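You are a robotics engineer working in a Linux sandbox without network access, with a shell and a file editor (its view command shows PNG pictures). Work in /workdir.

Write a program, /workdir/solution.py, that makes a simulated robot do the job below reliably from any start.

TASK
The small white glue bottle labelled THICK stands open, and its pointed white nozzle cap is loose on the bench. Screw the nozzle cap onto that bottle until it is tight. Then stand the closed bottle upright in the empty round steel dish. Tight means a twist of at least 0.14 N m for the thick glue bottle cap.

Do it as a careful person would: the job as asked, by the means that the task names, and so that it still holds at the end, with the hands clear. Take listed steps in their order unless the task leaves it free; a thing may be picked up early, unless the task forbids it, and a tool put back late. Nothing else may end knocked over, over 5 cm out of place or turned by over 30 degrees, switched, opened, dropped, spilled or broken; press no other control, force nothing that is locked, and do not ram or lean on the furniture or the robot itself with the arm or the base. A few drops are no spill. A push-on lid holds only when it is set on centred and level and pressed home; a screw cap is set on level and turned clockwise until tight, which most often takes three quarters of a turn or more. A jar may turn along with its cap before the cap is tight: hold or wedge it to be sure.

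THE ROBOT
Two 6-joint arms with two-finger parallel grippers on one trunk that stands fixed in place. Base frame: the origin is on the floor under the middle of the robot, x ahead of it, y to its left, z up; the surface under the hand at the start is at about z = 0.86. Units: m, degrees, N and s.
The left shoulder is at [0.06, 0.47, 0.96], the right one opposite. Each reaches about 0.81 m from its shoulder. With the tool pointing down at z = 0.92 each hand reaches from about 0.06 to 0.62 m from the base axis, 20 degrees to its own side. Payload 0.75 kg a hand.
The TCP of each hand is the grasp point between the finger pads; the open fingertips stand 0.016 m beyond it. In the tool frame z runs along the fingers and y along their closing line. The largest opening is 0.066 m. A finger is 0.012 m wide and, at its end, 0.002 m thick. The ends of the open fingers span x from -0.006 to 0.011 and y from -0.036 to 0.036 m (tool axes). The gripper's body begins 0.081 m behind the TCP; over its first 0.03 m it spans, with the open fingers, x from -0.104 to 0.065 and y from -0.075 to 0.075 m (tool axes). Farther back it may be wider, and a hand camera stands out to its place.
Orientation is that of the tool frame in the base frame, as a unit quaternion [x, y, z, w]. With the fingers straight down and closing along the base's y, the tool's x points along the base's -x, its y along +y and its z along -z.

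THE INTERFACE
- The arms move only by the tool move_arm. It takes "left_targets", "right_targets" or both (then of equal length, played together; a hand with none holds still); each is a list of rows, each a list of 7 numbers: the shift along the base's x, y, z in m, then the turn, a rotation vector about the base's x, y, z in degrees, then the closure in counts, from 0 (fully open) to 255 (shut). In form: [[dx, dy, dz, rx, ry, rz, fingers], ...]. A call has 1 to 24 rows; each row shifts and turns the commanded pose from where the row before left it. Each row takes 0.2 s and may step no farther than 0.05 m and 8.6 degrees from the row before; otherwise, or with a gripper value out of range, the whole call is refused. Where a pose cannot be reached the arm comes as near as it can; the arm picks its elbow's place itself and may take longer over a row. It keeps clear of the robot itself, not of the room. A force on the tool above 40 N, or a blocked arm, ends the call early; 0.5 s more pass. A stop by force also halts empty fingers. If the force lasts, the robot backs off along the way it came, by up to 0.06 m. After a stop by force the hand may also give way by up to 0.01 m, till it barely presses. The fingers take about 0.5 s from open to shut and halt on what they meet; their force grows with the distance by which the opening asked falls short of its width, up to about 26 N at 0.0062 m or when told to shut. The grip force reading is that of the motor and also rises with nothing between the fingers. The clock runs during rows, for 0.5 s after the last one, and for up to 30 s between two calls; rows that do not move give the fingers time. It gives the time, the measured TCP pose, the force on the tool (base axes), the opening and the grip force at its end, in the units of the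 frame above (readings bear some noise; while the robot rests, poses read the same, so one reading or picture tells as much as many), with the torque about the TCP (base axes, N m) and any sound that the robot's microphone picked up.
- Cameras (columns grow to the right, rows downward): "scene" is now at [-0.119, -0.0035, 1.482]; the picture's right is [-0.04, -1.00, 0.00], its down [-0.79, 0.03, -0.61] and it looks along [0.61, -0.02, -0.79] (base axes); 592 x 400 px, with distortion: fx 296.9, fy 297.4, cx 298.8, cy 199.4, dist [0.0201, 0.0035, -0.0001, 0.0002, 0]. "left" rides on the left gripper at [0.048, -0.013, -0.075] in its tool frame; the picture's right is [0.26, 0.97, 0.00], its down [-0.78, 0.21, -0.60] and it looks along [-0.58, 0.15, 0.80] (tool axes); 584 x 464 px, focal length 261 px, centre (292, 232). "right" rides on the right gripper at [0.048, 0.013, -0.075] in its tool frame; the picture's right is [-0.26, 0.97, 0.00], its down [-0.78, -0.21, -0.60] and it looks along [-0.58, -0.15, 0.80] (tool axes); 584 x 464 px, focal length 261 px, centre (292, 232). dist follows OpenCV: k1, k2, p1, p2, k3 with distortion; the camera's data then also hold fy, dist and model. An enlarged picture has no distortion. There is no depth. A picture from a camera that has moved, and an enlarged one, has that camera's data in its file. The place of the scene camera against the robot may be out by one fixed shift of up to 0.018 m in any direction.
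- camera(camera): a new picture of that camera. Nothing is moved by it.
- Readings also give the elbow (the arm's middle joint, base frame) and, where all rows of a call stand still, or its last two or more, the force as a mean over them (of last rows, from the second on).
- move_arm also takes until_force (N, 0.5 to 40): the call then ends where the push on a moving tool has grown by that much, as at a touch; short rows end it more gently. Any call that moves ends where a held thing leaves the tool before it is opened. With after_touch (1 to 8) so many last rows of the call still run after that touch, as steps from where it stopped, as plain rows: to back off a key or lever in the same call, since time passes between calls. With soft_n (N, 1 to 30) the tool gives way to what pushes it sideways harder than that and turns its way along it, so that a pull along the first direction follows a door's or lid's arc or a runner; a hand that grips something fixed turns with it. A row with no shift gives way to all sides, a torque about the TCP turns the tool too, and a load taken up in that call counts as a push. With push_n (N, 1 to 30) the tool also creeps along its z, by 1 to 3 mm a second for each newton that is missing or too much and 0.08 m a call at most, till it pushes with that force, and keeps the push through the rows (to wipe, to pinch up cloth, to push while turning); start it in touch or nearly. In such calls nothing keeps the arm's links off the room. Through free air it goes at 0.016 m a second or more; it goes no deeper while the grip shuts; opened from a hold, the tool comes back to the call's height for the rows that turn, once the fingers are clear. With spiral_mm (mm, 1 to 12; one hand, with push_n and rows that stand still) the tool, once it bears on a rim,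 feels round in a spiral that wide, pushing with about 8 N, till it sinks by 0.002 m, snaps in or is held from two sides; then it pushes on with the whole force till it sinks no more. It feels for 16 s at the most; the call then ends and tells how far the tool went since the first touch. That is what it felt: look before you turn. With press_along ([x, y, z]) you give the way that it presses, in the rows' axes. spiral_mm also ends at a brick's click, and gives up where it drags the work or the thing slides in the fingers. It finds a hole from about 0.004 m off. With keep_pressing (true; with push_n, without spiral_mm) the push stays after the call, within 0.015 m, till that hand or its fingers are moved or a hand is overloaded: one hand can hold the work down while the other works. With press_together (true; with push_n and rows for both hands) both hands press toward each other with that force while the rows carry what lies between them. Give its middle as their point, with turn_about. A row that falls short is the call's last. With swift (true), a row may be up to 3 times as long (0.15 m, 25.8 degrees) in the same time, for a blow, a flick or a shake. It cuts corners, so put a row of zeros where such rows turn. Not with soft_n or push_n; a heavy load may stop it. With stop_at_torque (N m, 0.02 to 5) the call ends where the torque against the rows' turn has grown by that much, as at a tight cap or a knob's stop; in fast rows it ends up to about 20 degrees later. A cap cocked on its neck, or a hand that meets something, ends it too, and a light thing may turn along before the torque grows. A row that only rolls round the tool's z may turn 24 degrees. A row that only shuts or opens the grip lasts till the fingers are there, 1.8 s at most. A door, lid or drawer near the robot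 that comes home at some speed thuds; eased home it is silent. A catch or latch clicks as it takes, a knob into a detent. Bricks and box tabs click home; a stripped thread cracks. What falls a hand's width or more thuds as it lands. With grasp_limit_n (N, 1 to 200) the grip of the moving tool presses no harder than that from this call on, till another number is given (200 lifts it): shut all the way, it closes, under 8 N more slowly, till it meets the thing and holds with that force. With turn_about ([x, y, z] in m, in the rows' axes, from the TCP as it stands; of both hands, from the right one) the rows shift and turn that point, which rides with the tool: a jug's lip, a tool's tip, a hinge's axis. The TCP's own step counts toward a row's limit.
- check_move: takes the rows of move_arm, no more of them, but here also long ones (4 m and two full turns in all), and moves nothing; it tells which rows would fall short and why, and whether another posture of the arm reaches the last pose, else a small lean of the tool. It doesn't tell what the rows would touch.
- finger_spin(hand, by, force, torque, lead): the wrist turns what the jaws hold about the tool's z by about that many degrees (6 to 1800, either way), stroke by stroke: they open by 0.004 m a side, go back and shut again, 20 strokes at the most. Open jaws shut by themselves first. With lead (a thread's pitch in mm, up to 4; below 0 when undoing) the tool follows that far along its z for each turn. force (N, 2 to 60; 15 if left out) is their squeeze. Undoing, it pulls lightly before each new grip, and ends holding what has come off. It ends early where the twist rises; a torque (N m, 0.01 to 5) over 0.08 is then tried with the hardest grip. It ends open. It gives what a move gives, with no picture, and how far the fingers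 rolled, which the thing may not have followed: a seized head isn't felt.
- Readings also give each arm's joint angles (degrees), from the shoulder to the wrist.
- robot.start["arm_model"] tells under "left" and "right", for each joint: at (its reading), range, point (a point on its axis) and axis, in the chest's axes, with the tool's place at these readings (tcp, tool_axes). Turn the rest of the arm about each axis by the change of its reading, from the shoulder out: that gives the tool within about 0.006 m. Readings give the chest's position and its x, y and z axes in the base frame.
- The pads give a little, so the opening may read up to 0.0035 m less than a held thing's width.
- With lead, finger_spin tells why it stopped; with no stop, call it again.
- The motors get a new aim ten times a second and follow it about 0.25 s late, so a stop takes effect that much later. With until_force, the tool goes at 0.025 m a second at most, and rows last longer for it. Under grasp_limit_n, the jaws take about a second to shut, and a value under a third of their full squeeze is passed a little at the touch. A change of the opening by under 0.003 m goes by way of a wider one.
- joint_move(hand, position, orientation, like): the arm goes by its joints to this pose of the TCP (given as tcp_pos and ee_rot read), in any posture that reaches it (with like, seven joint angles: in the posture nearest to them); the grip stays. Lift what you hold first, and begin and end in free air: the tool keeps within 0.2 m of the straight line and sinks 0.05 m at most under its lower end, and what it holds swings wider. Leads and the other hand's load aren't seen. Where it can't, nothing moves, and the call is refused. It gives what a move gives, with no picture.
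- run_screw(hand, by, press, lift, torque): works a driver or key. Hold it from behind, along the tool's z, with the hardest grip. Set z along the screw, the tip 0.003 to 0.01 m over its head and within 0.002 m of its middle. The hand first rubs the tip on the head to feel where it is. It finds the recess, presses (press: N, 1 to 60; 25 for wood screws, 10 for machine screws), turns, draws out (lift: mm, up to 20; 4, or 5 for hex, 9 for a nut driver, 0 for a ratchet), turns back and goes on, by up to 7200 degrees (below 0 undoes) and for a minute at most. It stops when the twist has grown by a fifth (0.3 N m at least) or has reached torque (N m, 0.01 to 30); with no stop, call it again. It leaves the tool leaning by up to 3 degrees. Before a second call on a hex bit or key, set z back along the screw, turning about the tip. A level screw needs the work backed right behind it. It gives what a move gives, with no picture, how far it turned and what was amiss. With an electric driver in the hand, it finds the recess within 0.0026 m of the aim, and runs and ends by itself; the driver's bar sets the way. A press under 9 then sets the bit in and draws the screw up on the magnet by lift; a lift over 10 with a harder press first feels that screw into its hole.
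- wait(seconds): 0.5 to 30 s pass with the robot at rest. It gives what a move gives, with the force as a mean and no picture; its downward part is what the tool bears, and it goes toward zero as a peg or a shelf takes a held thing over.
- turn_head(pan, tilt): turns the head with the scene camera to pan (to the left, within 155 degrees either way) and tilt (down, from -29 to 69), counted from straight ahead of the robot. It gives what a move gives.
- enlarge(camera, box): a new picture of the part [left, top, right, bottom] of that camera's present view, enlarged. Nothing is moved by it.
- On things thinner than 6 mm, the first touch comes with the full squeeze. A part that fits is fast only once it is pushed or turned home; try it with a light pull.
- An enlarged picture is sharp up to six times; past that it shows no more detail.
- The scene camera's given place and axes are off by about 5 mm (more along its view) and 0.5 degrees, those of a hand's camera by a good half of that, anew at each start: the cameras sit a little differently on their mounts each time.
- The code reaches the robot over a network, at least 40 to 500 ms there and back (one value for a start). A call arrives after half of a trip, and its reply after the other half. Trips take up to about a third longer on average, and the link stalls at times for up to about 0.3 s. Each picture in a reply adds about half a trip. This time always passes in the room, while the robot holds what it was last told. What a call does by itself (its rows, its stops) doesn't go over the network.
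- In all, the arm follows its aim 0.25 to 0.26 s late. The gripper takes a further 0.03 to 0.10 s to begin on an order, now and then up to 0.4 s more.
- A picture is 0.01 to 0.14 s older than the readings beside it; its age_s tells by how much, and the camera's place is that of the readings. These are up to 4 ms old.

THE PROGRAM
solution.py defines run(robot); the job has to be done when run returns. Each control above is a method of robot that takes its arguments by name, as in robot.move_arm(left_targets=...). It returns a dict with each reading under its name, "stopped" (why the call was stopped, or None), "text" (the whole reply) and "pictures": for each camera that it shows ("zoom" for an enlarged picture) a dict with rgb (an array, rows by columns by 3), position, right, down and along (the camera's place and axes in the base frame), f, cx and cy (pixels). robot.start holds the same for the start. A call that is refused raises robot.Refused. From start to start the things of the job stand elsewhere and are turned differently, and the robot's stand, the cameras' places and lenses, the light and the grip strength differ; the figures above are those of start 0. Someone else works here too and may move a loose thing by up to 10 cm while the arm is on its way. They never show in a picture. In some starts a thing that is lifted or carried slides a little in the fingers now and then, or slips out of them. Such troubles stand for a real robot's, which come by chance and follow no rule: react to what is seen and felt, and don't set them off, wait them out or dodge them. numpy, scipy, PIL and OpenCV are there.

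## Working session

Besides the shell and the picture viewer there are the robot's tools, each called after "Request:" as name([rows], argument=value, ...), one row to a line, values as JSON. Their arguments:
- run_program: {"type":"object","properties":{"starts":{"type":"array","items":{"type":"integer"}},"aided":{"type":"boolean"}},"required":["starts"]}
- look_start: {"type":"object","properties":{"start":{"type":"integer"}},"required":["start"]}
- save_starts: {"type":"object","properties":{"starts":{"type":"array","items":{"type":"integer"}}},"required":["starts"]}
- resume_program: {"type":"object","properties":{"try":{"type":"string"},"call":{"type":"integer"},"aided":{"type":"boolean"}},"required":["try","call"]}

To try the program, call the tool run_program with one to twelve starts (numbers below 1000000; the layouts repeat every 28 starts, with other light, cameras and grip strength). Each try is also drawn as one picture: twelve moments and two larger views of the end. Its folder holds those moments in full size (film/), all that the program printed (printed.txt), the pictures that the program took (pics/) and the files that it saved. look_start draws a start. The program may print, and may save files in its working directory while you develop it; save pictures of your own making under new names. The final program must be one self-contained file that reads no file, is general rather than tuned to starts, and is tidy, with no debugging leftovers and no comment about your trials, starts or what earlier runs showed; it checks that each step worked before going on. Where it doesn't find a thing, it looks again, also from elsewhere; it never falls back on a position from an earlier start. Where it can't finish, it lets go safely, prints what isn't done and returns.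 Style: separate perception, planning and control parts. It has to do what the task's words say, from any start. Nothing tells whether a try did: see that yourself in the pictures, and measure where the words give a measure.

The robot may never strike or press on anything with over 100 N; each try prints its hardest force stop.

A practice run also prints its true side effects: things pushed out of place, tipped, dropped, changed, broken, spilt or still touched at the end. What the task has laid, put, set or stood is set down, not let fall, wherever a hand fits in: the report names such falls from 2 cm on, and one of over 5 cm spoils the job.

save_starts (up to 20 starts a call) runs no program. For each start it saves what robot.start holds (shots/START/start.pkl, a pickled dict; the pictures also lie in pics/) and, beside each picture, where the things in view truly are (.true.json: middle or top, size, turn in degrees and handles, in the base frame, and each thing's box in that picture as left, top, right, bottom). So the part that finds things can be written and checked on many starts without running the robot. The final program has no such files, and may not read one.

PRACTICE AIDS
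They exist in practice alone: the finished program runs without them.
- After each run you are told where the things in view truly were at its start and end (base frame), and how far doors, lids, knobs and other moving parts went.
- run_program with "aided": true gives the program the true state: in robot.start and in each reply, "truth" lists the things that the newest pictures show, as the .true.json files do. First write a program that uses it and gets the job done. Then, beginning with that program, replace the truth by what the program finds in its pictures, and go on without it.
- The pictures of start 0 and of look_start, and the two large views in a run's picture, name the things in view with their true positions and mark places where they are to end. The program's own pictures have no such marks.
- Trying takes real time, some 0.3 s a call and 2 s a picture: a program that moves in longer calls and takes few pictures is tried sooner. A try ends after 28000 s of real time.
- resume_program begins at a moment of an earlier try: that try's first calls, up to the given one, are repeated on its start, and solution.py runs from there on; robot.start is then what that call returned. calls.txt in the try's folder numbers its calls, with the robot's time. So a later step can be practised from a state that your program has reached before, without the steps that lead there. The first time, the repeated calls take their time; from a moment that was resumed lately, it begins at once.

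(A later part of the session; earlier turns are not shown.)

Request:
run_program(starts=[4], aided=true)

```text
start 4: the program ran to its end; ended at 17 s after 13 calls; force stops 0; side effects: none; picture: runs/003_start4/film.png
truly, at the start (base frame, m): thick glue bottle middle [0.322, 0.048, 0.889], turned -170.0 degrees; screw dish top [0.384, 0.222, 0.862], turned 94.0 degrees; thick glue bottle cap middle [0.4, -0.13, 0.881], turned -90.0 degrees; steel screw dish middle [0.384, 0.222, 0.869], turned 94.0 degrees; green battery middle [0.56, -0.135, 0.887], turned -90.0 degrees; pickup selector switch middle [0.65, 0.316, 0.967], turned to -0.0 degrees (shut -22.0, open 22.0); black spare pickup middle [0.59, -0.21, 0.873], turned -90.0 degrees; bass thumbwheel middle [0.711, 0.112, 0.971], turned to 0.0 degrees (shut 0.0, open 360.0)
truly, at the end (base frame, m): thick glue bottle middle [0.382, 0.043, 0.889], turned -161.0 degrees; screw dish top [0.384, 0.222, 0.862], turned 94.0 degrees; thick glue bottle cap middle [0.4, -0.13, 0.881], turned -90.0 degrees; green battery middle [0.56, -0.135, 0.887], turned -90.0 degrees; steel screw dish middle [0.384, 0.222, 0.869], turned 94.0 degrees; black spare pickup middle [0.59, -0.21, 0.873], turned -90.0 degrees; soldering iron middle [0.691, -0.335, 0.904], turned 0.0 degrees; soldering iron stand middle [0.68, -0.335, 0.889], turned -90.0 degrees; red test probe middle [0.721, -0.236, 0.868], turned 180.0 degrees; black test probe middle [0.715, -0.258, 0.868], turned 180.0 degrees; tailpiece middle [0.75, -0.01, 0.966], turned to -0.0 degrees (shut 0.0, open 110.0); bass thumbwheel middle [0.711, 0.112, 0.971], turned to 0.0 degrees (shut 0.0, open 360.0); pickup selector switch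 middle [0.65, 0.316, 0.967], turned to -0.0 degrees (shut -22.0, open 22.0); soldering iron cord middle [0.66, -0.475, 0.868]
truly, parts that move: pickup selector switch turns from -22 (shut) to 22 (open) degrees: -0 at the start, -0 to -0 on the way, -0 at the end; bass thumbwheel turns from 0 (shut) to 360 (open) degrees: 0 at the start, 0 to 0 on the way, 0 at the end; tailpiece turns from 0 (shut) to 110 (open) degrees: -0 at the start, -0 to -0 on the way, -0 at the end
22]
left joints allow a turn about the tool's z of: [230.0, -110.0]
chest position: [-0.0, 0.0, 0.9601]
chest axes: [[1.0, 0.0, 0.0], [0.0, 1.0, 0.0], [0.0, 0.0, 1.0]]
head pan, tilt: [22.2, 55.6]
2.58 times; it has an f, cx and cy of its own
[{'name': 'thick glue bottle', 'centre': [0.382, 0.043, 0.889], 'size': [0.031, 0.031, 0.058], 'yaw': -161.0, 'tilt': 0, 'foot_top_z': [0.86, 0.918]}, {'name': 'screw dish', 'top': [0.384, 0.222, 0.862], 'size': [0.042, 0.042], 'yaw': 94.0}, {'name': 'thick glue bottle cap', 'centre': [0.4, -0.13, 0.881], 'size': [0.018, 0.018, 0.043], 'yaw': -90.0, 'tilt': 0, 'foot_top_z': [0.86, 0.903]}, {'name': 'green battery', 'centre': [0.56, -0.135, 0.887], 'size': [0.026, 0.017, 0.048], 'yaw': -90.0, 'tilt': 0, 'foot_top_z': [0.863, 0.911]}, {'name': 'steel screw dish', 'centre': [0.384, 0.222, 0.869], 'size': [0.088, 0.088, 0.018], 'yaw': 94.0, 'tilt': 0, 'foot_top_z': [0.86, 0.878]}, {'name': 'black spare pickup', 'centre': [0.59, -0.21, 0.873], 'size': [0.115, 0.05, 0.02], 'yaw': -90.0, 'tilt': 0, 'foot_top_z': [0.863, 0.883]}, {'name': 'soldering iron', 'centre': [0.691, -0.335, 0.904], 'size': [0.196, 0.021, 0.021], 'yaw': 0.0, 'tilt': 0, 'foot_top_z': [0.894, 0.915]}, {'name': 'soldering iron stand', 'centre': [0.68, -0.335, 0.889], 'size': [0.064, 0.15, 0.052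], 'yaw': -90.0, 'tilt': 0, 'foot_top_z': [0.863, 0.915]}, {'name': 'red test probe', 'centre': [0.721, -0.236, 0.868], 'size': [0.118, 0.013, 0.011], 'yaw': 180.0, 'tilt': 0, 'foot_top_z': [0.862, 0.874]}, {'name': 'black test probe', 'centre': [0.715, -0.258, 0.868], 'size': [0.118, 0.013, 0.011], 'yaw': 180.0, 'tilt': 0, 'foot_top_z': [0.862, 0.874]}, {'name': 'tailpiece', 'centre': [0.75, -0.01, 0.966], 'handles': [[0.75, 0.021, 0.967]], 'moves': 'turns', 'axis': [1.0, 0.0, 0.0], 'pivot': [0.75, -0.119, 0.958], 'now': -0.0, 'shut_open': [0.0, 110.0]}, {'name': 'bass thumbwheel', 'centre': [0.711, 0.112, 0.971], 'handles': [[0.711, 0.112, 0.971]], 'moves': 'turns', 'axis': [0.0, 0.0, 1.0], 'pivot': [0.711, 0.112, 0.969], 'now': 0.0, 'shut_open': [0.0, 360.0]}, {'name': 'pickup selector switch', 'centre': [0.65, 0.316, 0.967], 'handles': [[0.65, 0.316, 0.969]], 'moves': 'turns', 'axis': [0.99, 0.0, 0.1], 'pivot': [0.652, 0.316, 0.952], 'now': -0.0, 'shut_open': [-22.0, 22.0]}, {'name': 'soldering iron cord', 'centre': [0.66, -0.475, 0.868], 'corners': [[0.813, -0.447, 0.865], [0.561, -0.34, 0.891], [0.557, -0.552, 0.865], [0.748, -0.592, 0.881]], 'top_z': 0.904}]
```

```bash
cd /workdir/runs/003_start4; ls . pics film; cat calls.txt; grep -v "^\[{" printed.txt | cut -c1-260 | grep -v -e chest -e elbow -e "head pan" | head -190
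```

```text
.:
calls.txt
film
film.png
pics
printed.txt
solution.py

film:
00_0s.png
01_0s.png
02_6s.png
03_6s.png
04_6s.png
05_11s.png
06_11s.png
07_17s.png
08_17s.png
09_17s.png
10_17s.png
11_17s.png

pics:
000_left.json
000_left.png
000_right.json
000_right.png
000_scene.json
000_scene.png
001_zoom.json
001_zoom.png
002_zoom.json
002_zoom.png
003_zoom.json
003_zoom.png
009_zoom.json
009_zoom.png
015_zoom.json
015_zoom.png
1 0.3 s enlarge
2 0.6 s enlarge
3 1.0 s enlarge
4 3.8 s move_arm
5 5.6 s wait
6 6.8 s move_arm
7 7.9 s move_arm
8 8.2 s enlarge
9 9.6 s move_arm
10 11.2 s move_arm
11 13.4 s move_arm
12 16.1 s move_arm
13 16.4 s enlarge
['Refused', 'start']
6.67 times; it has an f, cx and cy of its own
{'position': array([-0.1296,  0.0317,  1.4771]), 'right': array([ 0.3782, -0.9257,  0.    ]), 'down': array([-0.7639, -0.3121, -0.5649]), 'along': array([ 0.5229,  0.2136, -0.8252]), 'f': 1467.7, 'cx': -17.7, 'cy': 241.9, 'age_s': 0.023, 'rgb': (399, 592, 3)}
6.68 times; it has an f, cx and cy of its own
{'position': array([-0.1296,  0.0317,  1.4771]), 'right': array([ 0.3782, -0.9257,  0.    ]), 'down': array([-0.7639, -0.3121, -0.5649]), 'along': array([ 0.5229,  0.2136, -0.8252]), 'f': 1469.6, 'cx': -395.0, 'cy': 235.3, 'age_s': 0.04, 'rgb': (399, 592, 3)}
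6.67 times; it has an f, cx and cy of its own
{'position': array([-0.1296,  0.0317,  1.4771]), 'right': array([ 0.3782, -0.9257,  0.    ]), 'down': array([-0.7639, -0.3121, -0.5649]), 'along': array([ 0.5229,  0.2136, -0.8252]), 'f': 1467.7, 'cx': 268.0, 'cy': 394.6, 'age_s': 0.023, 'rgb': (399, 592, 3)}
[ 0.4   -0.13   0.961]
time: 3.8
left_tcp_pos: [0.3014, 0.1869, 1.1075]
left_ee_rot: [0.0, 1.0, 0.004, -0.003]
left_force: [-1.8, 0.4, -1.6]
left_moment: [-0.1, 0.0, -0.01]
left_width: 0.0657
left_grasp_force: 0.1
left_joint angles: [49.5, 3.7, 0.0, 76.4, 0.0, 100.6, 49.5]
right_tcp_pos: [0.3961, -0.1301, 0.9704]
right_ee_rot: [0.001, 1.0, 0.002, 0.002]
right_force: [3.0, 4.3, 7.2]
right_moment: [-0.37, 0.24, 0.0]
right_width: 0.0662
right_grasp_force: 0.0
right_joint angles: [45.3, 24.7, 0.0, 72.5, 0.0, 82.5, 45.3]
right joints allow a turn about the tool's z of: [130.0, -220.0]
[]
time: 5.6
left_tcp_pos: [0.3014, 0.1869, 1.1076]
left_ee_rot: [0.0, 1.0, 0.004, -0.003]
left_force: [-0.4, 0.7, -2.0]
left_mean force: [-0.7, 1.12, -1.32]
left_moment: [-0.1, 0.01, -0.01]
left_width: 0.0657
left_grasp_force: 0.1
left_joint angles: [49.5, 3.7, 0.0, 76.4, -0.1, 100.6, 49.5]
right_tcp_pos: [0.3966, -0.1303, 0.9691]
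right_ee_rot: [0.001, 1.0, 0.002, 0.002]
right_force: [2.0, 3.4, 6.8]
right_mean force: [2.65, 3.68, 7.12]
right_moment: [-0.34, 0.18, -0.04]
right_width: 0.0662
right_grasp_force: 0.0
right_joint angles: [45.2, 24.8, 0.0, 72.6, 0.1, 82.4, 45.2]
time: 6.8
left_tcp_pos: [0.3014, 0.1869, 1.1076]
left_ee_rot: [0.0, 1.0, 0.004, -0.003]
left_force: [-0.9, 0.5, -0.8]
left_mean force: [-0.31, 0.73, -1.01]
left_moment: [-0.09, 0.03, -0.01]
left_width: 0.0657
left_grasp_force: 0.0
left_joint angles: [49.5, 3.7, 0.0, 76.4, -0.1, 100.6, 49.5]
right_tcp_pos: [0.3966, -0.1305, 0.9687]
right_ee_rot: [0.001, 1.0, 0.002, 0.001]
right_force: [1.1, 2.4, 6.4]
right_mean force: [1.64, 2.52, 6.06]
right_moment: [-0.33, 0.2, -0.02]
right_width: 0.0662
right_grasp_force: 0.0
right_joint angles: [45.2, 24.8, 0.0, 72.7, 0.1, 82.4, 45.2]
right joints allow a turn about the tool's z of: [130.0, -220.0]
time: 7.9
left_tcp_pos: [0.3015, 0.1869, 1.1076]
left_ee_rot: [0.0, 1.0, 0.004, -0.003]
left_force: [-0.2, 1.0, -0.1]
left_moment: [-0.03, 0.02, 0.01]
left_width: 0.0657
left_grasp_force: 0.1
left_joint angles: [49.5, 3.7, 0.0, 76.3, -0.1, 100.6, 49.5]
right_tcp_pos: [0.3967, -0.1307, 0.9298]
right_ee_rot: [0.001, 1.0, 0.002, 0.002]
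right_force: [4.2, 3.4, 6.0]
right_moment: [-0.32, 0.17, -0.07]
right_width: 0.0662
right_grasp_force: 0.1
right_joint angles: [45.2, 26.3, 0.0, 77.8, 0.1, 75.7, 45.3]
right joints allow a turn about the tool's z of: [130.0, -220.0]
2.58 times; it has an f, cx and cy of its own
time: 9.6
left_tcp_pos: [0.3015, 0.1869, 1.1077]
left_ee_rot: [0.0, 1.0, 0.004, -0.003]
left_force: [0.3, 0.4, -1.3]
left_moment: [-0.1, 0.01, -0.03]
left_width: 0.0657
left_grasp_force: 0.1
left_joint angles: [49.6, 3.7, 0.0, 76.3, -0.1, 100.6, 49.5]
right_tcp_pos: [0.3959, -0.1323, 0.9508]
right_ee_rot: [0.001, 1.0, -0.01, -0.011]
right_force: [-7.8, -6.5, -7.7]
right_moment: [0.18, -0.34, -0.05]
right_width: 0.0662
right_grasp_force: 0.1
right_joint angles: [45.1, 26.4, 0.0, 73.5, 0.1, 81.8, 45.1]
right joints allow a turn about the tool's z of: [130.0, -220.0]
time: 11.2
left_tcp_pos: [0.3015, 0.1869, 1.1077]
left_ee_rot: [0.0, 1.0, 0.004, -0.003]
left_force: [-0.1, 0.1, -1.3]
left_mean force: [-0.48, 0.58, -0.8]
left_moment: [-0.09, 0.01, 0.0]
left_width: 0.0657
left_grasp_force: 0.1
left_joint angles: [49.6, 3.7, 0.0, 76.3, -0.1, 100.6, 49.5]
right_tcp_pos: [0.3965, -0.1326, 0.9522]
right_ee_rot: [0.0, 1.0, -0.01, -0.011]
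right_force: [-6.2, -4.8, -7.4]
right_mean force: [-5.01, -4.11, -6.58]
right_moment: [0.25, -0.35, 0.02]
right_width: 0.0
right_grasp_force: 16.7
right_joint angles: [45.1, 26.4, 0.0, 73.3, 0.1, 82.0, 45.0]
right joints allow a turn about the tool's z of: [130.0, -220.0]
time: 13.4
left_tcp_pos: [0.3015, 0.1869, 1.1077]
left_ee_rot: [0.0, 1.0, 0.004, -0.003]
left_force: [-1.3, 0.6, 1.1]
left_mean force: [-0.33, 0.51, -0.7]
left_moment: [-0.06, 0.03, -0.04]
left_width: 0.0657
left_grasp_force: 0.0
left_joint angles: [49.6, 3.7, 0.0, 76.3, -0.1, 100.6, 49.5]
right_tcp_pos: [0.3965, -0.1327, 0.9526]
right_ee_rot: [0.0, 1.0, -0.011, -0.011]
right_force: [-7.6, -6.6, -3.8]
right_mean force: [-5.85, -6.09, -2.57]
right_moment: [0.24, -0.31, 0.03]
right_width: 0.0331
right_grasp_force: 0.1
right_joint angles: [45.1, 26.4, 0.0, 73.3, 0.1, 82.1, 45.0]
right joints allow a turn about the tool's z of: [130.0, -220.0]
[0.322 0.048 0.964]
time: 16.1
left_tcp_pos: [0.3202, 0.0546, 0.9642]
left_ee_rot: [0.0, 1.0, 0.009, -0.004]
left_force: [-9.5, 17.8, -4.4]
left_moment: [0.35, 0.35, -0.01]
left_width: 0.0657
left_grasp_force: 0.1
left_joint angles: [58.0, 28.5, 0.0, 67.5, -0.1, 85.1, 57.9]
right_tcp_pos: [0.3967, -0.1325, 0.953]
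right_ee_rot: [0.0, 1.0, -0.01, -0.011]
right_force: [-4.9, -6.4, -2.2]
right_moment: [0.22, -0.27, -0.04]
right_width: 0.0331
right_grasp_force: 0.2
right_joint angles: [45.1, 26.4, 0.0, 73.2, 0.1, 82.1, 45.0]
left joints allow a turn about the tool's z of: [230.0, -110.0]
2.58 times; it has an f, cx and cy of its own
```

View /workdir/runs/003_start4/film.png

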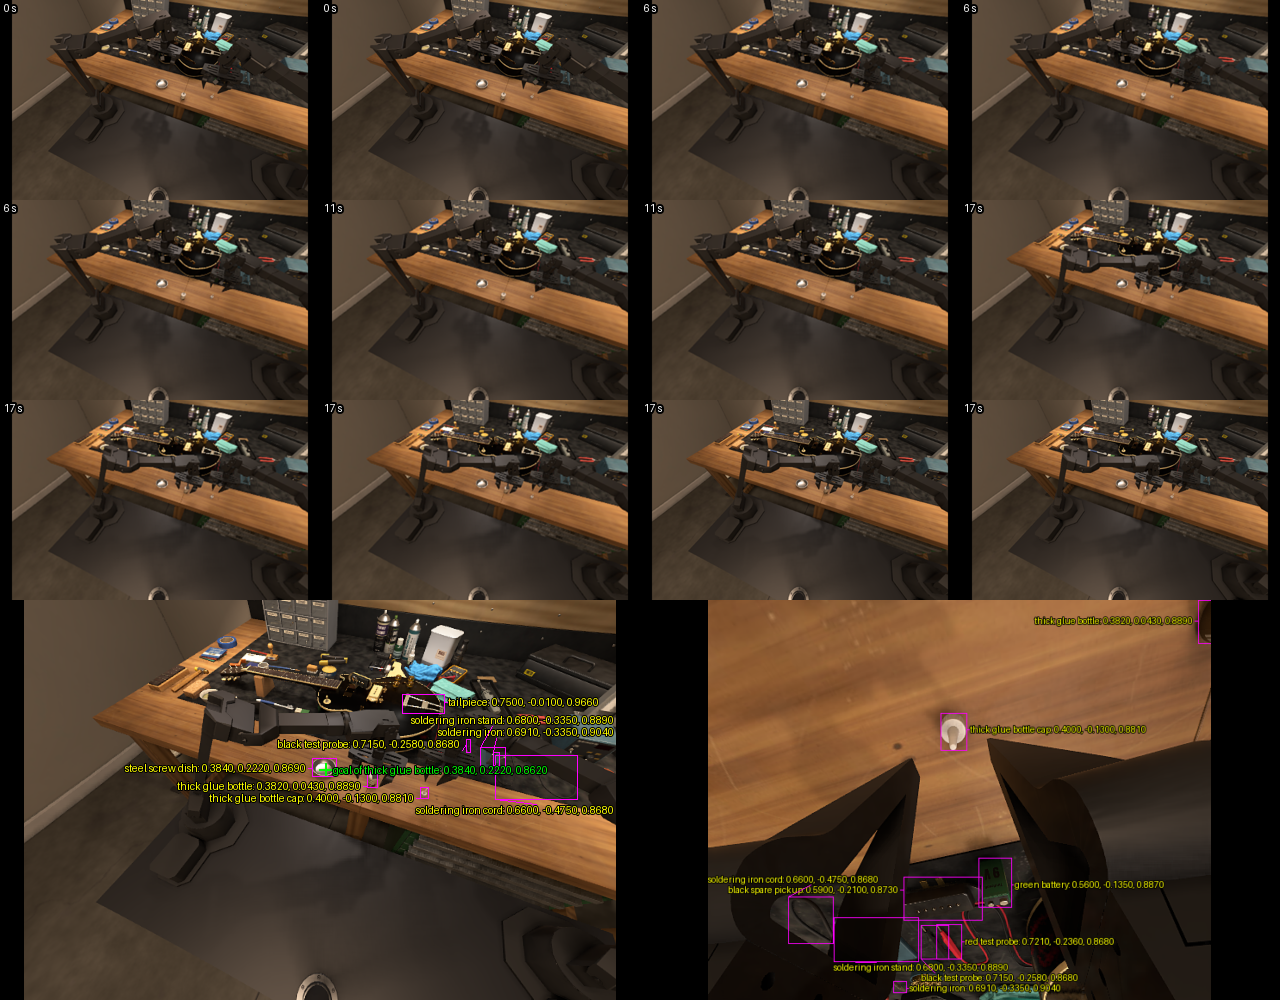

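```bash
cd /workdir; cat > dev/mont.py <<'E'
import sys
from PIL import Image, ImageDraw
def mont(files,out,cols=3,scale=1.0,crop=None):
    ims=[Image.open(f).convert('RGB') for f in files]
    if crop: ims=[i.crop(crop) for i in ims]
    ims=[i.resize((int(i.width*scale),int(i.height*scale)),Image.LANCZOS) for i in ims]
    w=max(i.width for i in ims);h=max(i.height for i in ims)
    rows=(len(ims)+cols-1)//cols
    W=Image.new('RGB',(w*min(cols,len(ims)),h*rows))
    for k,(i,f) in enumerate(zip(ims,files)):
        d=ImageDraw.Draw(i); d.text((3,3),'/'.join(f.replace('/pics','').split('/')[-2:]),fill=(255,255,0))
        W.paste(i,((k%cols)*w,(k//cols)*h))
    W.save(out)
if __name__=='__main__':
    mont(sys.argv[4:],sys.argv[1],int(sys.argv[2]),float(sys.argv[3]))
E
python3 dev/mont.py /tmp/m.png 3 1 runs/003_start4/pics/*zoom.png
```

```text
(no output)
```

View /tmp/m.png

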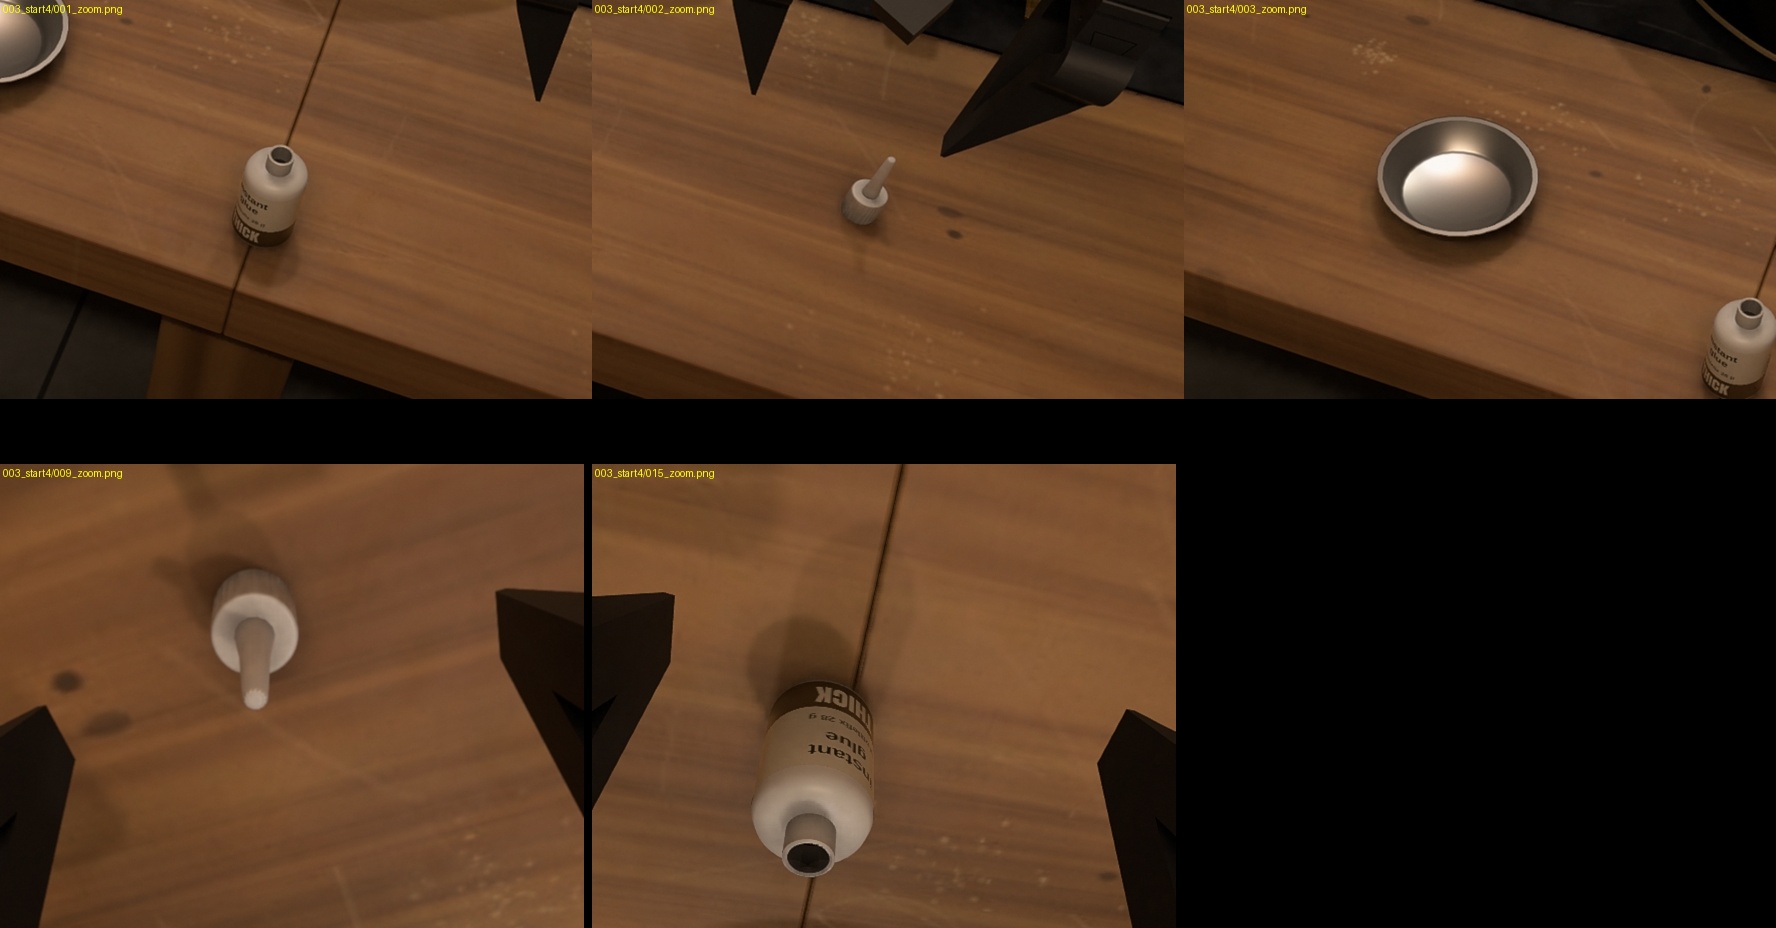

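```bash
cd /workdir
cat > dev/kin.py <<'E'
import numpy as np
from scipy.spatial.transform import Rotation as Rot
def rotv(v): return Rot.from_rotvec(v).as_matrix()
def logr(R): return Rot.from_matrix(R).as_rotvec()
class Kin:
    def __init__(s,model,chest):
        idx=[i for i,a in enumerate(model['axis']) if np.linalg.norm(a)>0.5]
        s.idx=idx
        s.q0=np.radians(np.array(model['at'])[idx])
        s.ax=np.array(model['axis'])[idx]; s.ax/=np.linalg.norm(s.ax,axis=1)[:,None]
        s.pt=np.array(model['point'])[idx]+chest
        s.rng=np.radians(np.array(model['range'])[idx])
        s.p0=np.array(model['tcp'])+chest
        s.R0=Rot.from_matrix(np.array(model['tool_axes']).T).as_matrix()
    def fk(s,q,jac=False):
        R=np.eye(3);t=np.zeros(3);A=[];P=[]
        for a,p,d in zip(s.ax,s.pt,q-s.q0):
            A.append(R@a);P.append(R@p+t)
            Ri=rotv(a*d); t=R@(p-Ri@p)+t; R=R@Ri
        p=R@s.p0+t; Rt=R@s.R0
        if not jac: return p,Rt
        A=np.array(A);P=np.array(P)
        return p,Rt,np.vstack([np.cross(A,p-P).T,A.T])
    def ik(s,p,R,q,n=50):
        q=q.copy()
        for i in range(n):
            p1,R1,J=s.fk(q,True)
            e=np.r_[p-p1,0.2*logr(R@R1.T)]
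            if np.linalg.norm(e)<1e-6: break
            J[3:]*=0.2
            dq=J.T@np.linalg.solve(J@J.T+1e-5*np.eye(6),e)
            q=np.clip(q+dq/max(1,np.abs(dq).max()/0.3),s.rng[:,0],s.rng[:,1])
        return q,np.linalg.norm(e)
class Arm:
    def __init__(s,robot,side):
        s.robot=robot;s.side=side;st=robot.start
        s.kin=Kin(st['arm_model'][side],np.array(st['chest position']))
        s.take(st); s.cp,s.cR=s.p.copy(),s.R.copy(); s.grip=0
    def take(s,r):
        s.r=r
        s.p=np.array(r[s.side+'_tcp_pos']); s.R=Rot.from_quat(r[s.side+'_ee_rot']).as_matrix()
        s.qr=np.radians(np.array(r[s.side+'_joint angles'])[s.kin.idx])
        s.q=s.kin.ik(s.p,s.R,s.qr)[0]
        s.f=np.array(r[s.side+'_force']); s.m=np.array(r[s.side+'_moment']); s.w=r[s.side+'_width']
    def rows(s,p,R,step=0.03,ang=6,n=None):
        d=p-s.cp; rv=np.degrees(logr(R@s.cR.T))
        n=n or max(1,int(np.ceil(max(np.linalg.norm(d)/step,np.linalg.norm(rv)/ang))))
        return [[*map(float,d/n),*map(float,rv/n),s.grip]]*n
    def go(s,p,R=None,step=0.03,ang=6,n=None,hold=0,**kw):
        R=s.cR if R is None else R
        p=np.array(p,float)
        rows=s.rows(p,R,step,ang,n)+[[0,0,0,0,0,0,s.grip]]*hold
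        for i in range(0,len(rows),24):
            r=s.robot.move_arm(**{s.side+'_targets':rows[i:i+24]},**kw)
        s.cp,s.cR=p,R
        s.take(r); return r
DOWN=np.diag([-1.,1,-1])
E
cat > solution.py <<'E'
import sys,os,pickle
print(os.getcwd())
sys.path.insert(0,'/workdir/dev')
from kin import *
np.set_printoptions(precision=2,suppress=True,linewidth=200)
def run(robot):
    R=Arm(robot,'right'); L=Arm(robot,'left')
    log=[]
    R.go([0.33,-0.10,0.99],DOWN)
    q0,_=R.kin.ik(R.cp,R.cR,R.q)
    for j in range(6):
        st=0.25
        seq=list(np.arange(1,11)*st)+list(np.arange(9,-11,-1)*st)+list(np.arange(-9,1)*st)
        for d in seq:
            q=q0.copy(); q[j]+=np.radians(d)
            p,Rr,J=R.kin.fk(q,True)
            r=R.go(p,Rr,hold=2)
            tau=J.T@np.r_[r['right_mean force'] if 'right_mean force' in r else R.f,R.m]
            log.append((j,d,np.degrees(R.q-q0),np.degrees(R.qr-q0),tau,R.p,r['time']))
    pickle.dump(log,open('log.pkl','wb'))
    # look at the hands
    def Rz(a): return rotv(np.radians([0,0,a]))
    R.go([0.33,-0.13,1.05],DOWN@np.eye(3))
    Lr=rotv(np.radians([-90,0,0]))@Rz(90)@DOWN
    print(Lr)
    print(robot.check_move(left_targets=L.rows(np.array([0.30,0.10,1.02]),Lr,n=1))['text'])
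    Lr=rotv(np.radians([-90,0,0]))@Rz(-90)@DOWN
    print(Lr)
    print(robot.check_move(left_targets=L.rows(np.array([0.30,0.10,1.02]),Lr,n=1))['text'])
    L.go([0.30,0.10,1.02],Lr)
    print(L.r['text'])
    robot.turn_head(pan=0,tilt=45)
    robot.camera(camera='scene');robot.camera(camera='left');robot.camera(camera='right')
    r=robot.enlarge(camera='scene',box=[150,80,446,280])
    print(r['truth'])
E
```

```text
(no output)
```

Request:
run_program(starts=[7], aided=true)

```text
start 7: the program ran to its end; ended at 327 s after 250 calls; force stops 0; side effects: none; picture: runs/004_start7/film.png
truly, at the start (base frame, m): thick glue bottle middle [0.368, -0.004, 0.889], turned -3.0 degrees; screw dish top [0.379, 0.109, 0.862], turned -152.0 degrees; thick glue bottle cap middle [0.35, -0.13, 0.881], turned -90.0 degrees; steel screw dish middle [0.379, 0.109, 0.869], turned -152.0 degrees; green battery middle [0.51, -0.135, 0.887], turned -90.0 degrees; black spare pickup middle [0.54, -0.21, 0.873], turned -90.0 degrees; pickup selector switch middle [0.6, 0.316, 0.967], turned to -0.0 degrees (shut -22.0, open 22.0); bass thumbwheel middle [0.661, 0.112, 0.971], turned to 0.0 degrees (shut 0.0, open 360.0); soldering iron middle [0.641, -0.335, 0.904], turned 0.0 degrees; tailpiece middle [0.7, -0.01, 0.966], turned to -0.0 degrees (shut 0.0, open 110.0)
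truly, at the end (base frame, m): thick glue bottle middle [0.368, -0.004, 0.889], turned -3.0 degrees; screw dish top [0.379, 0.109, 0.862], turned -152.0 degrees; thick glue bottle cap middle [0.35, -0.13, 0.881], turned -90.0 degrees; steel screw dish middle [0.379, 0.109, 0.869], turned -152.0 degrees; green battery middle [0.51, -0.135, 0.887], turned -90.0 degrees; black spare pickup middle [0.54, -0.21, 0.873], turned -90.0 degrees; bass thumbwheel middle [0.661, 0.112, 0.971], turned to 0.0 degrees (shut 0.0, open 360.0); pickup selector switch middle [0.6, 0.316, 0.967], turned to -0.0 degrees (shut -22.0, open 22.0); soldering iron middle [0.641, -0.335, 0.904], turned 0.0 degrees; soldering iron stand middle [0.63, -0.335, 0.889], turned -90.0 degrees; tailpiece middle [0.7, -0.01, 0.966], turned to -0.0 degrees (shut 0.0, open 110.0); red test probe middle [0.671, -0.236, 0.868], turned 180.0 degrees; black test probe middle [0.665, -0.258, 0.868], turned 180.0 degrees; gold guitar middle [0.7, 0.398, 0.926], turned -90.0 degrees; treble thumbwheel middle [0.739, 0.115, 0.971], turned to 0.0 degrees (shut 0.0, open 360.0); neck pickup middle [0.741, 0.225, 0.982], turned -108.0 degrees
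truly, parts that move: pickup selector switch turns from -22 (shut) to 22 (open) degrees: -0 at the start, -0 to -0 on the way, -0 at the end; bass thumbwheel turns from 0 (shut) to 360 (open) degrees: 0 at the start, 0 to 0 on the way, 0 at the end; tailpiece turns from 0 (shut) to 110 (open) degrees: -0 at the start, -0 to -0 on the way, -0 at the end; treble thumbwheel turns from 0 (shut) to 360 (open) degrees: 0 at the start, 0 to 0 on the way, 0 at the end
ize': [0.031, 0.031, 0.058], 'yaw': -3.0, 'tilt': 0, 'foot_top_z': [0.86, 0.918]}, {'name': 'screw dish', 'top': [0.379, 0.109, 0.862], 'size': [0.042, 0.042], 'yaw': -152.0}, {'name': 'thick glue bottle cap', 'centre': [0.35, -0.13, 0.881], 'size': [0.018, 0.018, 0.043], 'yaw': -90.0, 'tilt': 0, 'foot_top_z': [0.86, 0.903]}, {'name': 'steel screw dish', 'centre': [0.379, 0.109, 0.869], 'size': [0.088, 0.088, 0.018], 'yaw': -152.0, 'tilt': 0, 'foot_top_z': [0.86, 0.878]}, {'name': 'green battery', 'centre': [0.51, -0.135, 0.887], 'size': [0.026, 0.017, 0.048], 'yaw': -90.0, 'tilt': 0, 'foot_top_z': [0.863, 0.911]}, {'name': 'black spare pickup', 'centre': [0.54, -0.21, 0.873], 'size': [0.115, 0.05, 0.02], 'yaw': -90.0, 'tilt': 0, 'foot_top_z': [0.863, 0.883]}, {'name': 'bass thumbwheel', 'centre': [0.661, 0.112, 0.971], 'handles': [[0.661, 0.112, 0.971]], 'moves': 'turns', 'axis': [0.0, 0.0, 1.0], 'pivot': [0.661, 0.112, 0.969], 'now': 0.0, 'shut_open': [0.0, 360.0]}, {'name': 'pickup selector switch', 'centre': [0.6, 0.316, 0.967], 'handles': [[0.6, 0.316, 0.969]], 'moves': 'turns', 'axis': [0.99, 0.0, 0.1], 'pivot': [0.602, 0.316, 0.952], 'now': -0.0, 'shut_open': [-22.0, 22.0]}, {'name': 'soldering iron', 'centre': [0.641, -0.335, 0.904], 'size': [0.196, 0.021, 0.021], 'yaw': 0.0, 'tilt': 0, 'foot_top_z': [0.894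, 0.915]}, {'name': 'soldering iron stand', 'centre': [0.63, -0.335, 0.889], 'size': [0.064, 0.15, 0.052], 'yaw': -90.0, 'tilt': 0, 'foot_top_z': [0.863, 0.915]}, {'name': 'tailpiece', 'centre': [0.7, -0.01, 0.966], 'handles': [[0.7, 0.021, 0.967]], 'moves': 'turns', 'axis': [1.0, 0.0, 0.0], 'pivot': [0.7, -0.119, 0.958], 'now': -0.0, 'shut_open': [0.0, 110.0]}, {'name': 'red test probe', 'centre': [0.671, -0.236, 0.868], 'size': [0.118, 0.013, 0.011], 'yaw': 180.0, 'tilt': 0, 'foot_top_z': [0.862, 0.874]}, {'name': 'black test probe', 'centre': [0.665, -0.258, 0.868], 'size': [0.118, 0.013, 0.011], 'yaw': 180.0, 'tilt': 0, 'foot_top_z': [0.862, 0.874]}, {'name': 'gold guitar', 'centre': [0.7, 0.398, 0.926], 'size': [1.04, 0.423, 0.124], 'yaw': -90.0, 'tilt': 0, 'foot_top_z': [0.863, 0.989]}, {'name': 'treble thumbwheel', 'centre': [0.739, 0.115, 0.971], 'handles': [[0.739, 0.115, 0.971]], 'moves': 'turns', 'axis': [0.0, 0.0, 1.0], 'pivot': [0.739, 0.115, 0.969], 'now': 0.0, 'shut_open': [0.0, 360.0]}, {'name': 'neck pickup', 'centre': [0.741, 0.225, 0.982], 'size': [0.115, 0.041, 0.028], 'yaw': -108.0, 'tilt': 98, 'foot_top_z': [0.959, 1.004]}]
```

```bash
cd /workdir/runs/004_start7; ls . pics; grep -v "^\[{" printed.txt | cut -c1-400 | grep -v -e chest -e elbow -e "head pan" | head -40; cat > /workdir/dev/plot.py <<'E'
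import numpy as np, cv2
COL=[(0,0,255),(0,160,0),(255,0,0),(0,160,200),(200,0,200),(160,160,0),(0,0,0)]
def plot(series,title='',w=440,h=320,dots=True):
    im=np.full((h,w,3),255,np.uint8)
    X=np.concatenate([np.asarray(s[0],float) for s in series]);Y=np.concatenate([np.asarray(s[1],float) for s in series])
    x0,x1,y0,y1=np.nanmin(X),np.nanmax(X),np.nanmin(Y),np.nanmax(Y)
    if y1==y0:y1+=1
    f=lambda x,y:(int(45+(x-x0)/(x1-x0)*(w-55)),int(h-20-(y-y0)/(y1-y0)*(h-40)))
    for t in np.linspace(0,1,5):
        y=y0+t*(y1-y0);x=x0+t*(x1-x0)
        cv2.line(im,f(x0,y),f(x1,y),(225,225,225));cv2.line(im,f(x,y0),f(x,y1),(225,225,225))
        cv2.putText(im,'%.3g'%y,(0,f(x0,y)[1]+4),0,0.38,(0,0,0));cv2.putText(im,'%.3g'%x,(f(x,y0)[0]-15,h-5),0,0.38,(0,0,0))
    for k,s in enumerate(series):
        P=[f(x,y) for x,y in zip(s[0],s[1]) if np.isfinite(y)]
        if len(s)<3: cv2.polylines(im,[np.array(P)],False,COL[k%7],1,cv2.LINE_AA)
        if dots:
            for p in P: cv2.circle(im,p,2,COL[k%7],-1)
    cv2.putText(im,title,(50,13),0,0.45,(0,0,0))
    return im
def grid(ims,cols,out):
    h=max(i.shape[0] for i in ims);w=max(i.shape[1] for i in ims)
    rows=(len(ims)+cols-1)//cols
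    W=np.zeros((h*rows,w*cols,3),np.uint8)
    for k,i in enumerate(ims): W[k//cols*h:k//cols*h+i.shape[0],k%cols*w:k%cols*w+i.shape[1]]=i
    cv2.imwrite(out,W)
E
python3 - <<'E'
import sys;sys.path.insert(0,'/workdir/dev')
from plot import *
import pickle
L=pickle.load(open('log.pkl','rb'))
ims=[]
for j in range(6):
    l=[x for x in L if x[0]==j]
    d=np.array([x[1] for x in l]);q=np.array([x[2][j] for x in l]);tau=np.array([x[4][j] for x in l])
    ims.append(plot([(d,q)],f'j{j} q vs cmd'))
for j in range(6):
    l=[x for x in L if x[0]==j]
    d=np.array([x[1] for x in l]);q=np.array([x[2][j] for x in l]);tau=np.array([x[4][j] for x in l])
    ims.append(plot([(d-q,tau)],f'j{j} tau vs lag'))
grid(ims,3,'/tmp/p.png')
E
python3 /workdir/dev/mont.py /tmp/m.png 2 1.3 $(ls pics/*.png | tail -4)
```

```text
.:
calls.txt
film
film.png
log.pkl
pics
printed.txt
solution.py

pics:
000_left.json
000_left.png
000_right.json
000_right.png
000_scene.json
000_scene.png
287_scene.json
287_scene.png
288_left.json
288_left.png
289_right.json
289_right.png
290_zoom.json
290_zoom.png
/workdir/runs/004_start7
[[-0. -1.  0.]
 [-0.  0. -1.]
 [ 1. -0. -0.]]
every row is in reach
[[-0.  1.  0.]
 [ 0.  0. -1.]
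 [-1. -0. -0.]]
every row is in reach
time: 324.9
left_tcp_pos: [0.2971, 0.103, 1.023]
left_ee_rot: [-0.499, -0.502, 0.506, -0.492]
left_force: [-8.7, 6.1, 2.9]
left_moment: [0.32, -0.01, 0.13]
left_width: 0.066
left_grasp_force: 0.0
left_joint angles: [34.9, 7.0, 0.0, 132.1, 117.1, 68.2, -143.4]
right_tcp_pos: [0.3298, -0.1303, 1.0411]
right_ee_rot: [0.0, 1.0, -0.008, -0.006]
right_force: [-1.0, 0.7, -4.8]
right_moment: [0.21, -0.3, -0.05]
right_width: 0.066
right_grasp_force: 0.0
right_joint angles: [51.5, 15.6, 0.0, 73.0, 0.1, 92.6, 51.5]
left joints allow a turn about the tool's z of: [30.0, -310.0]
```

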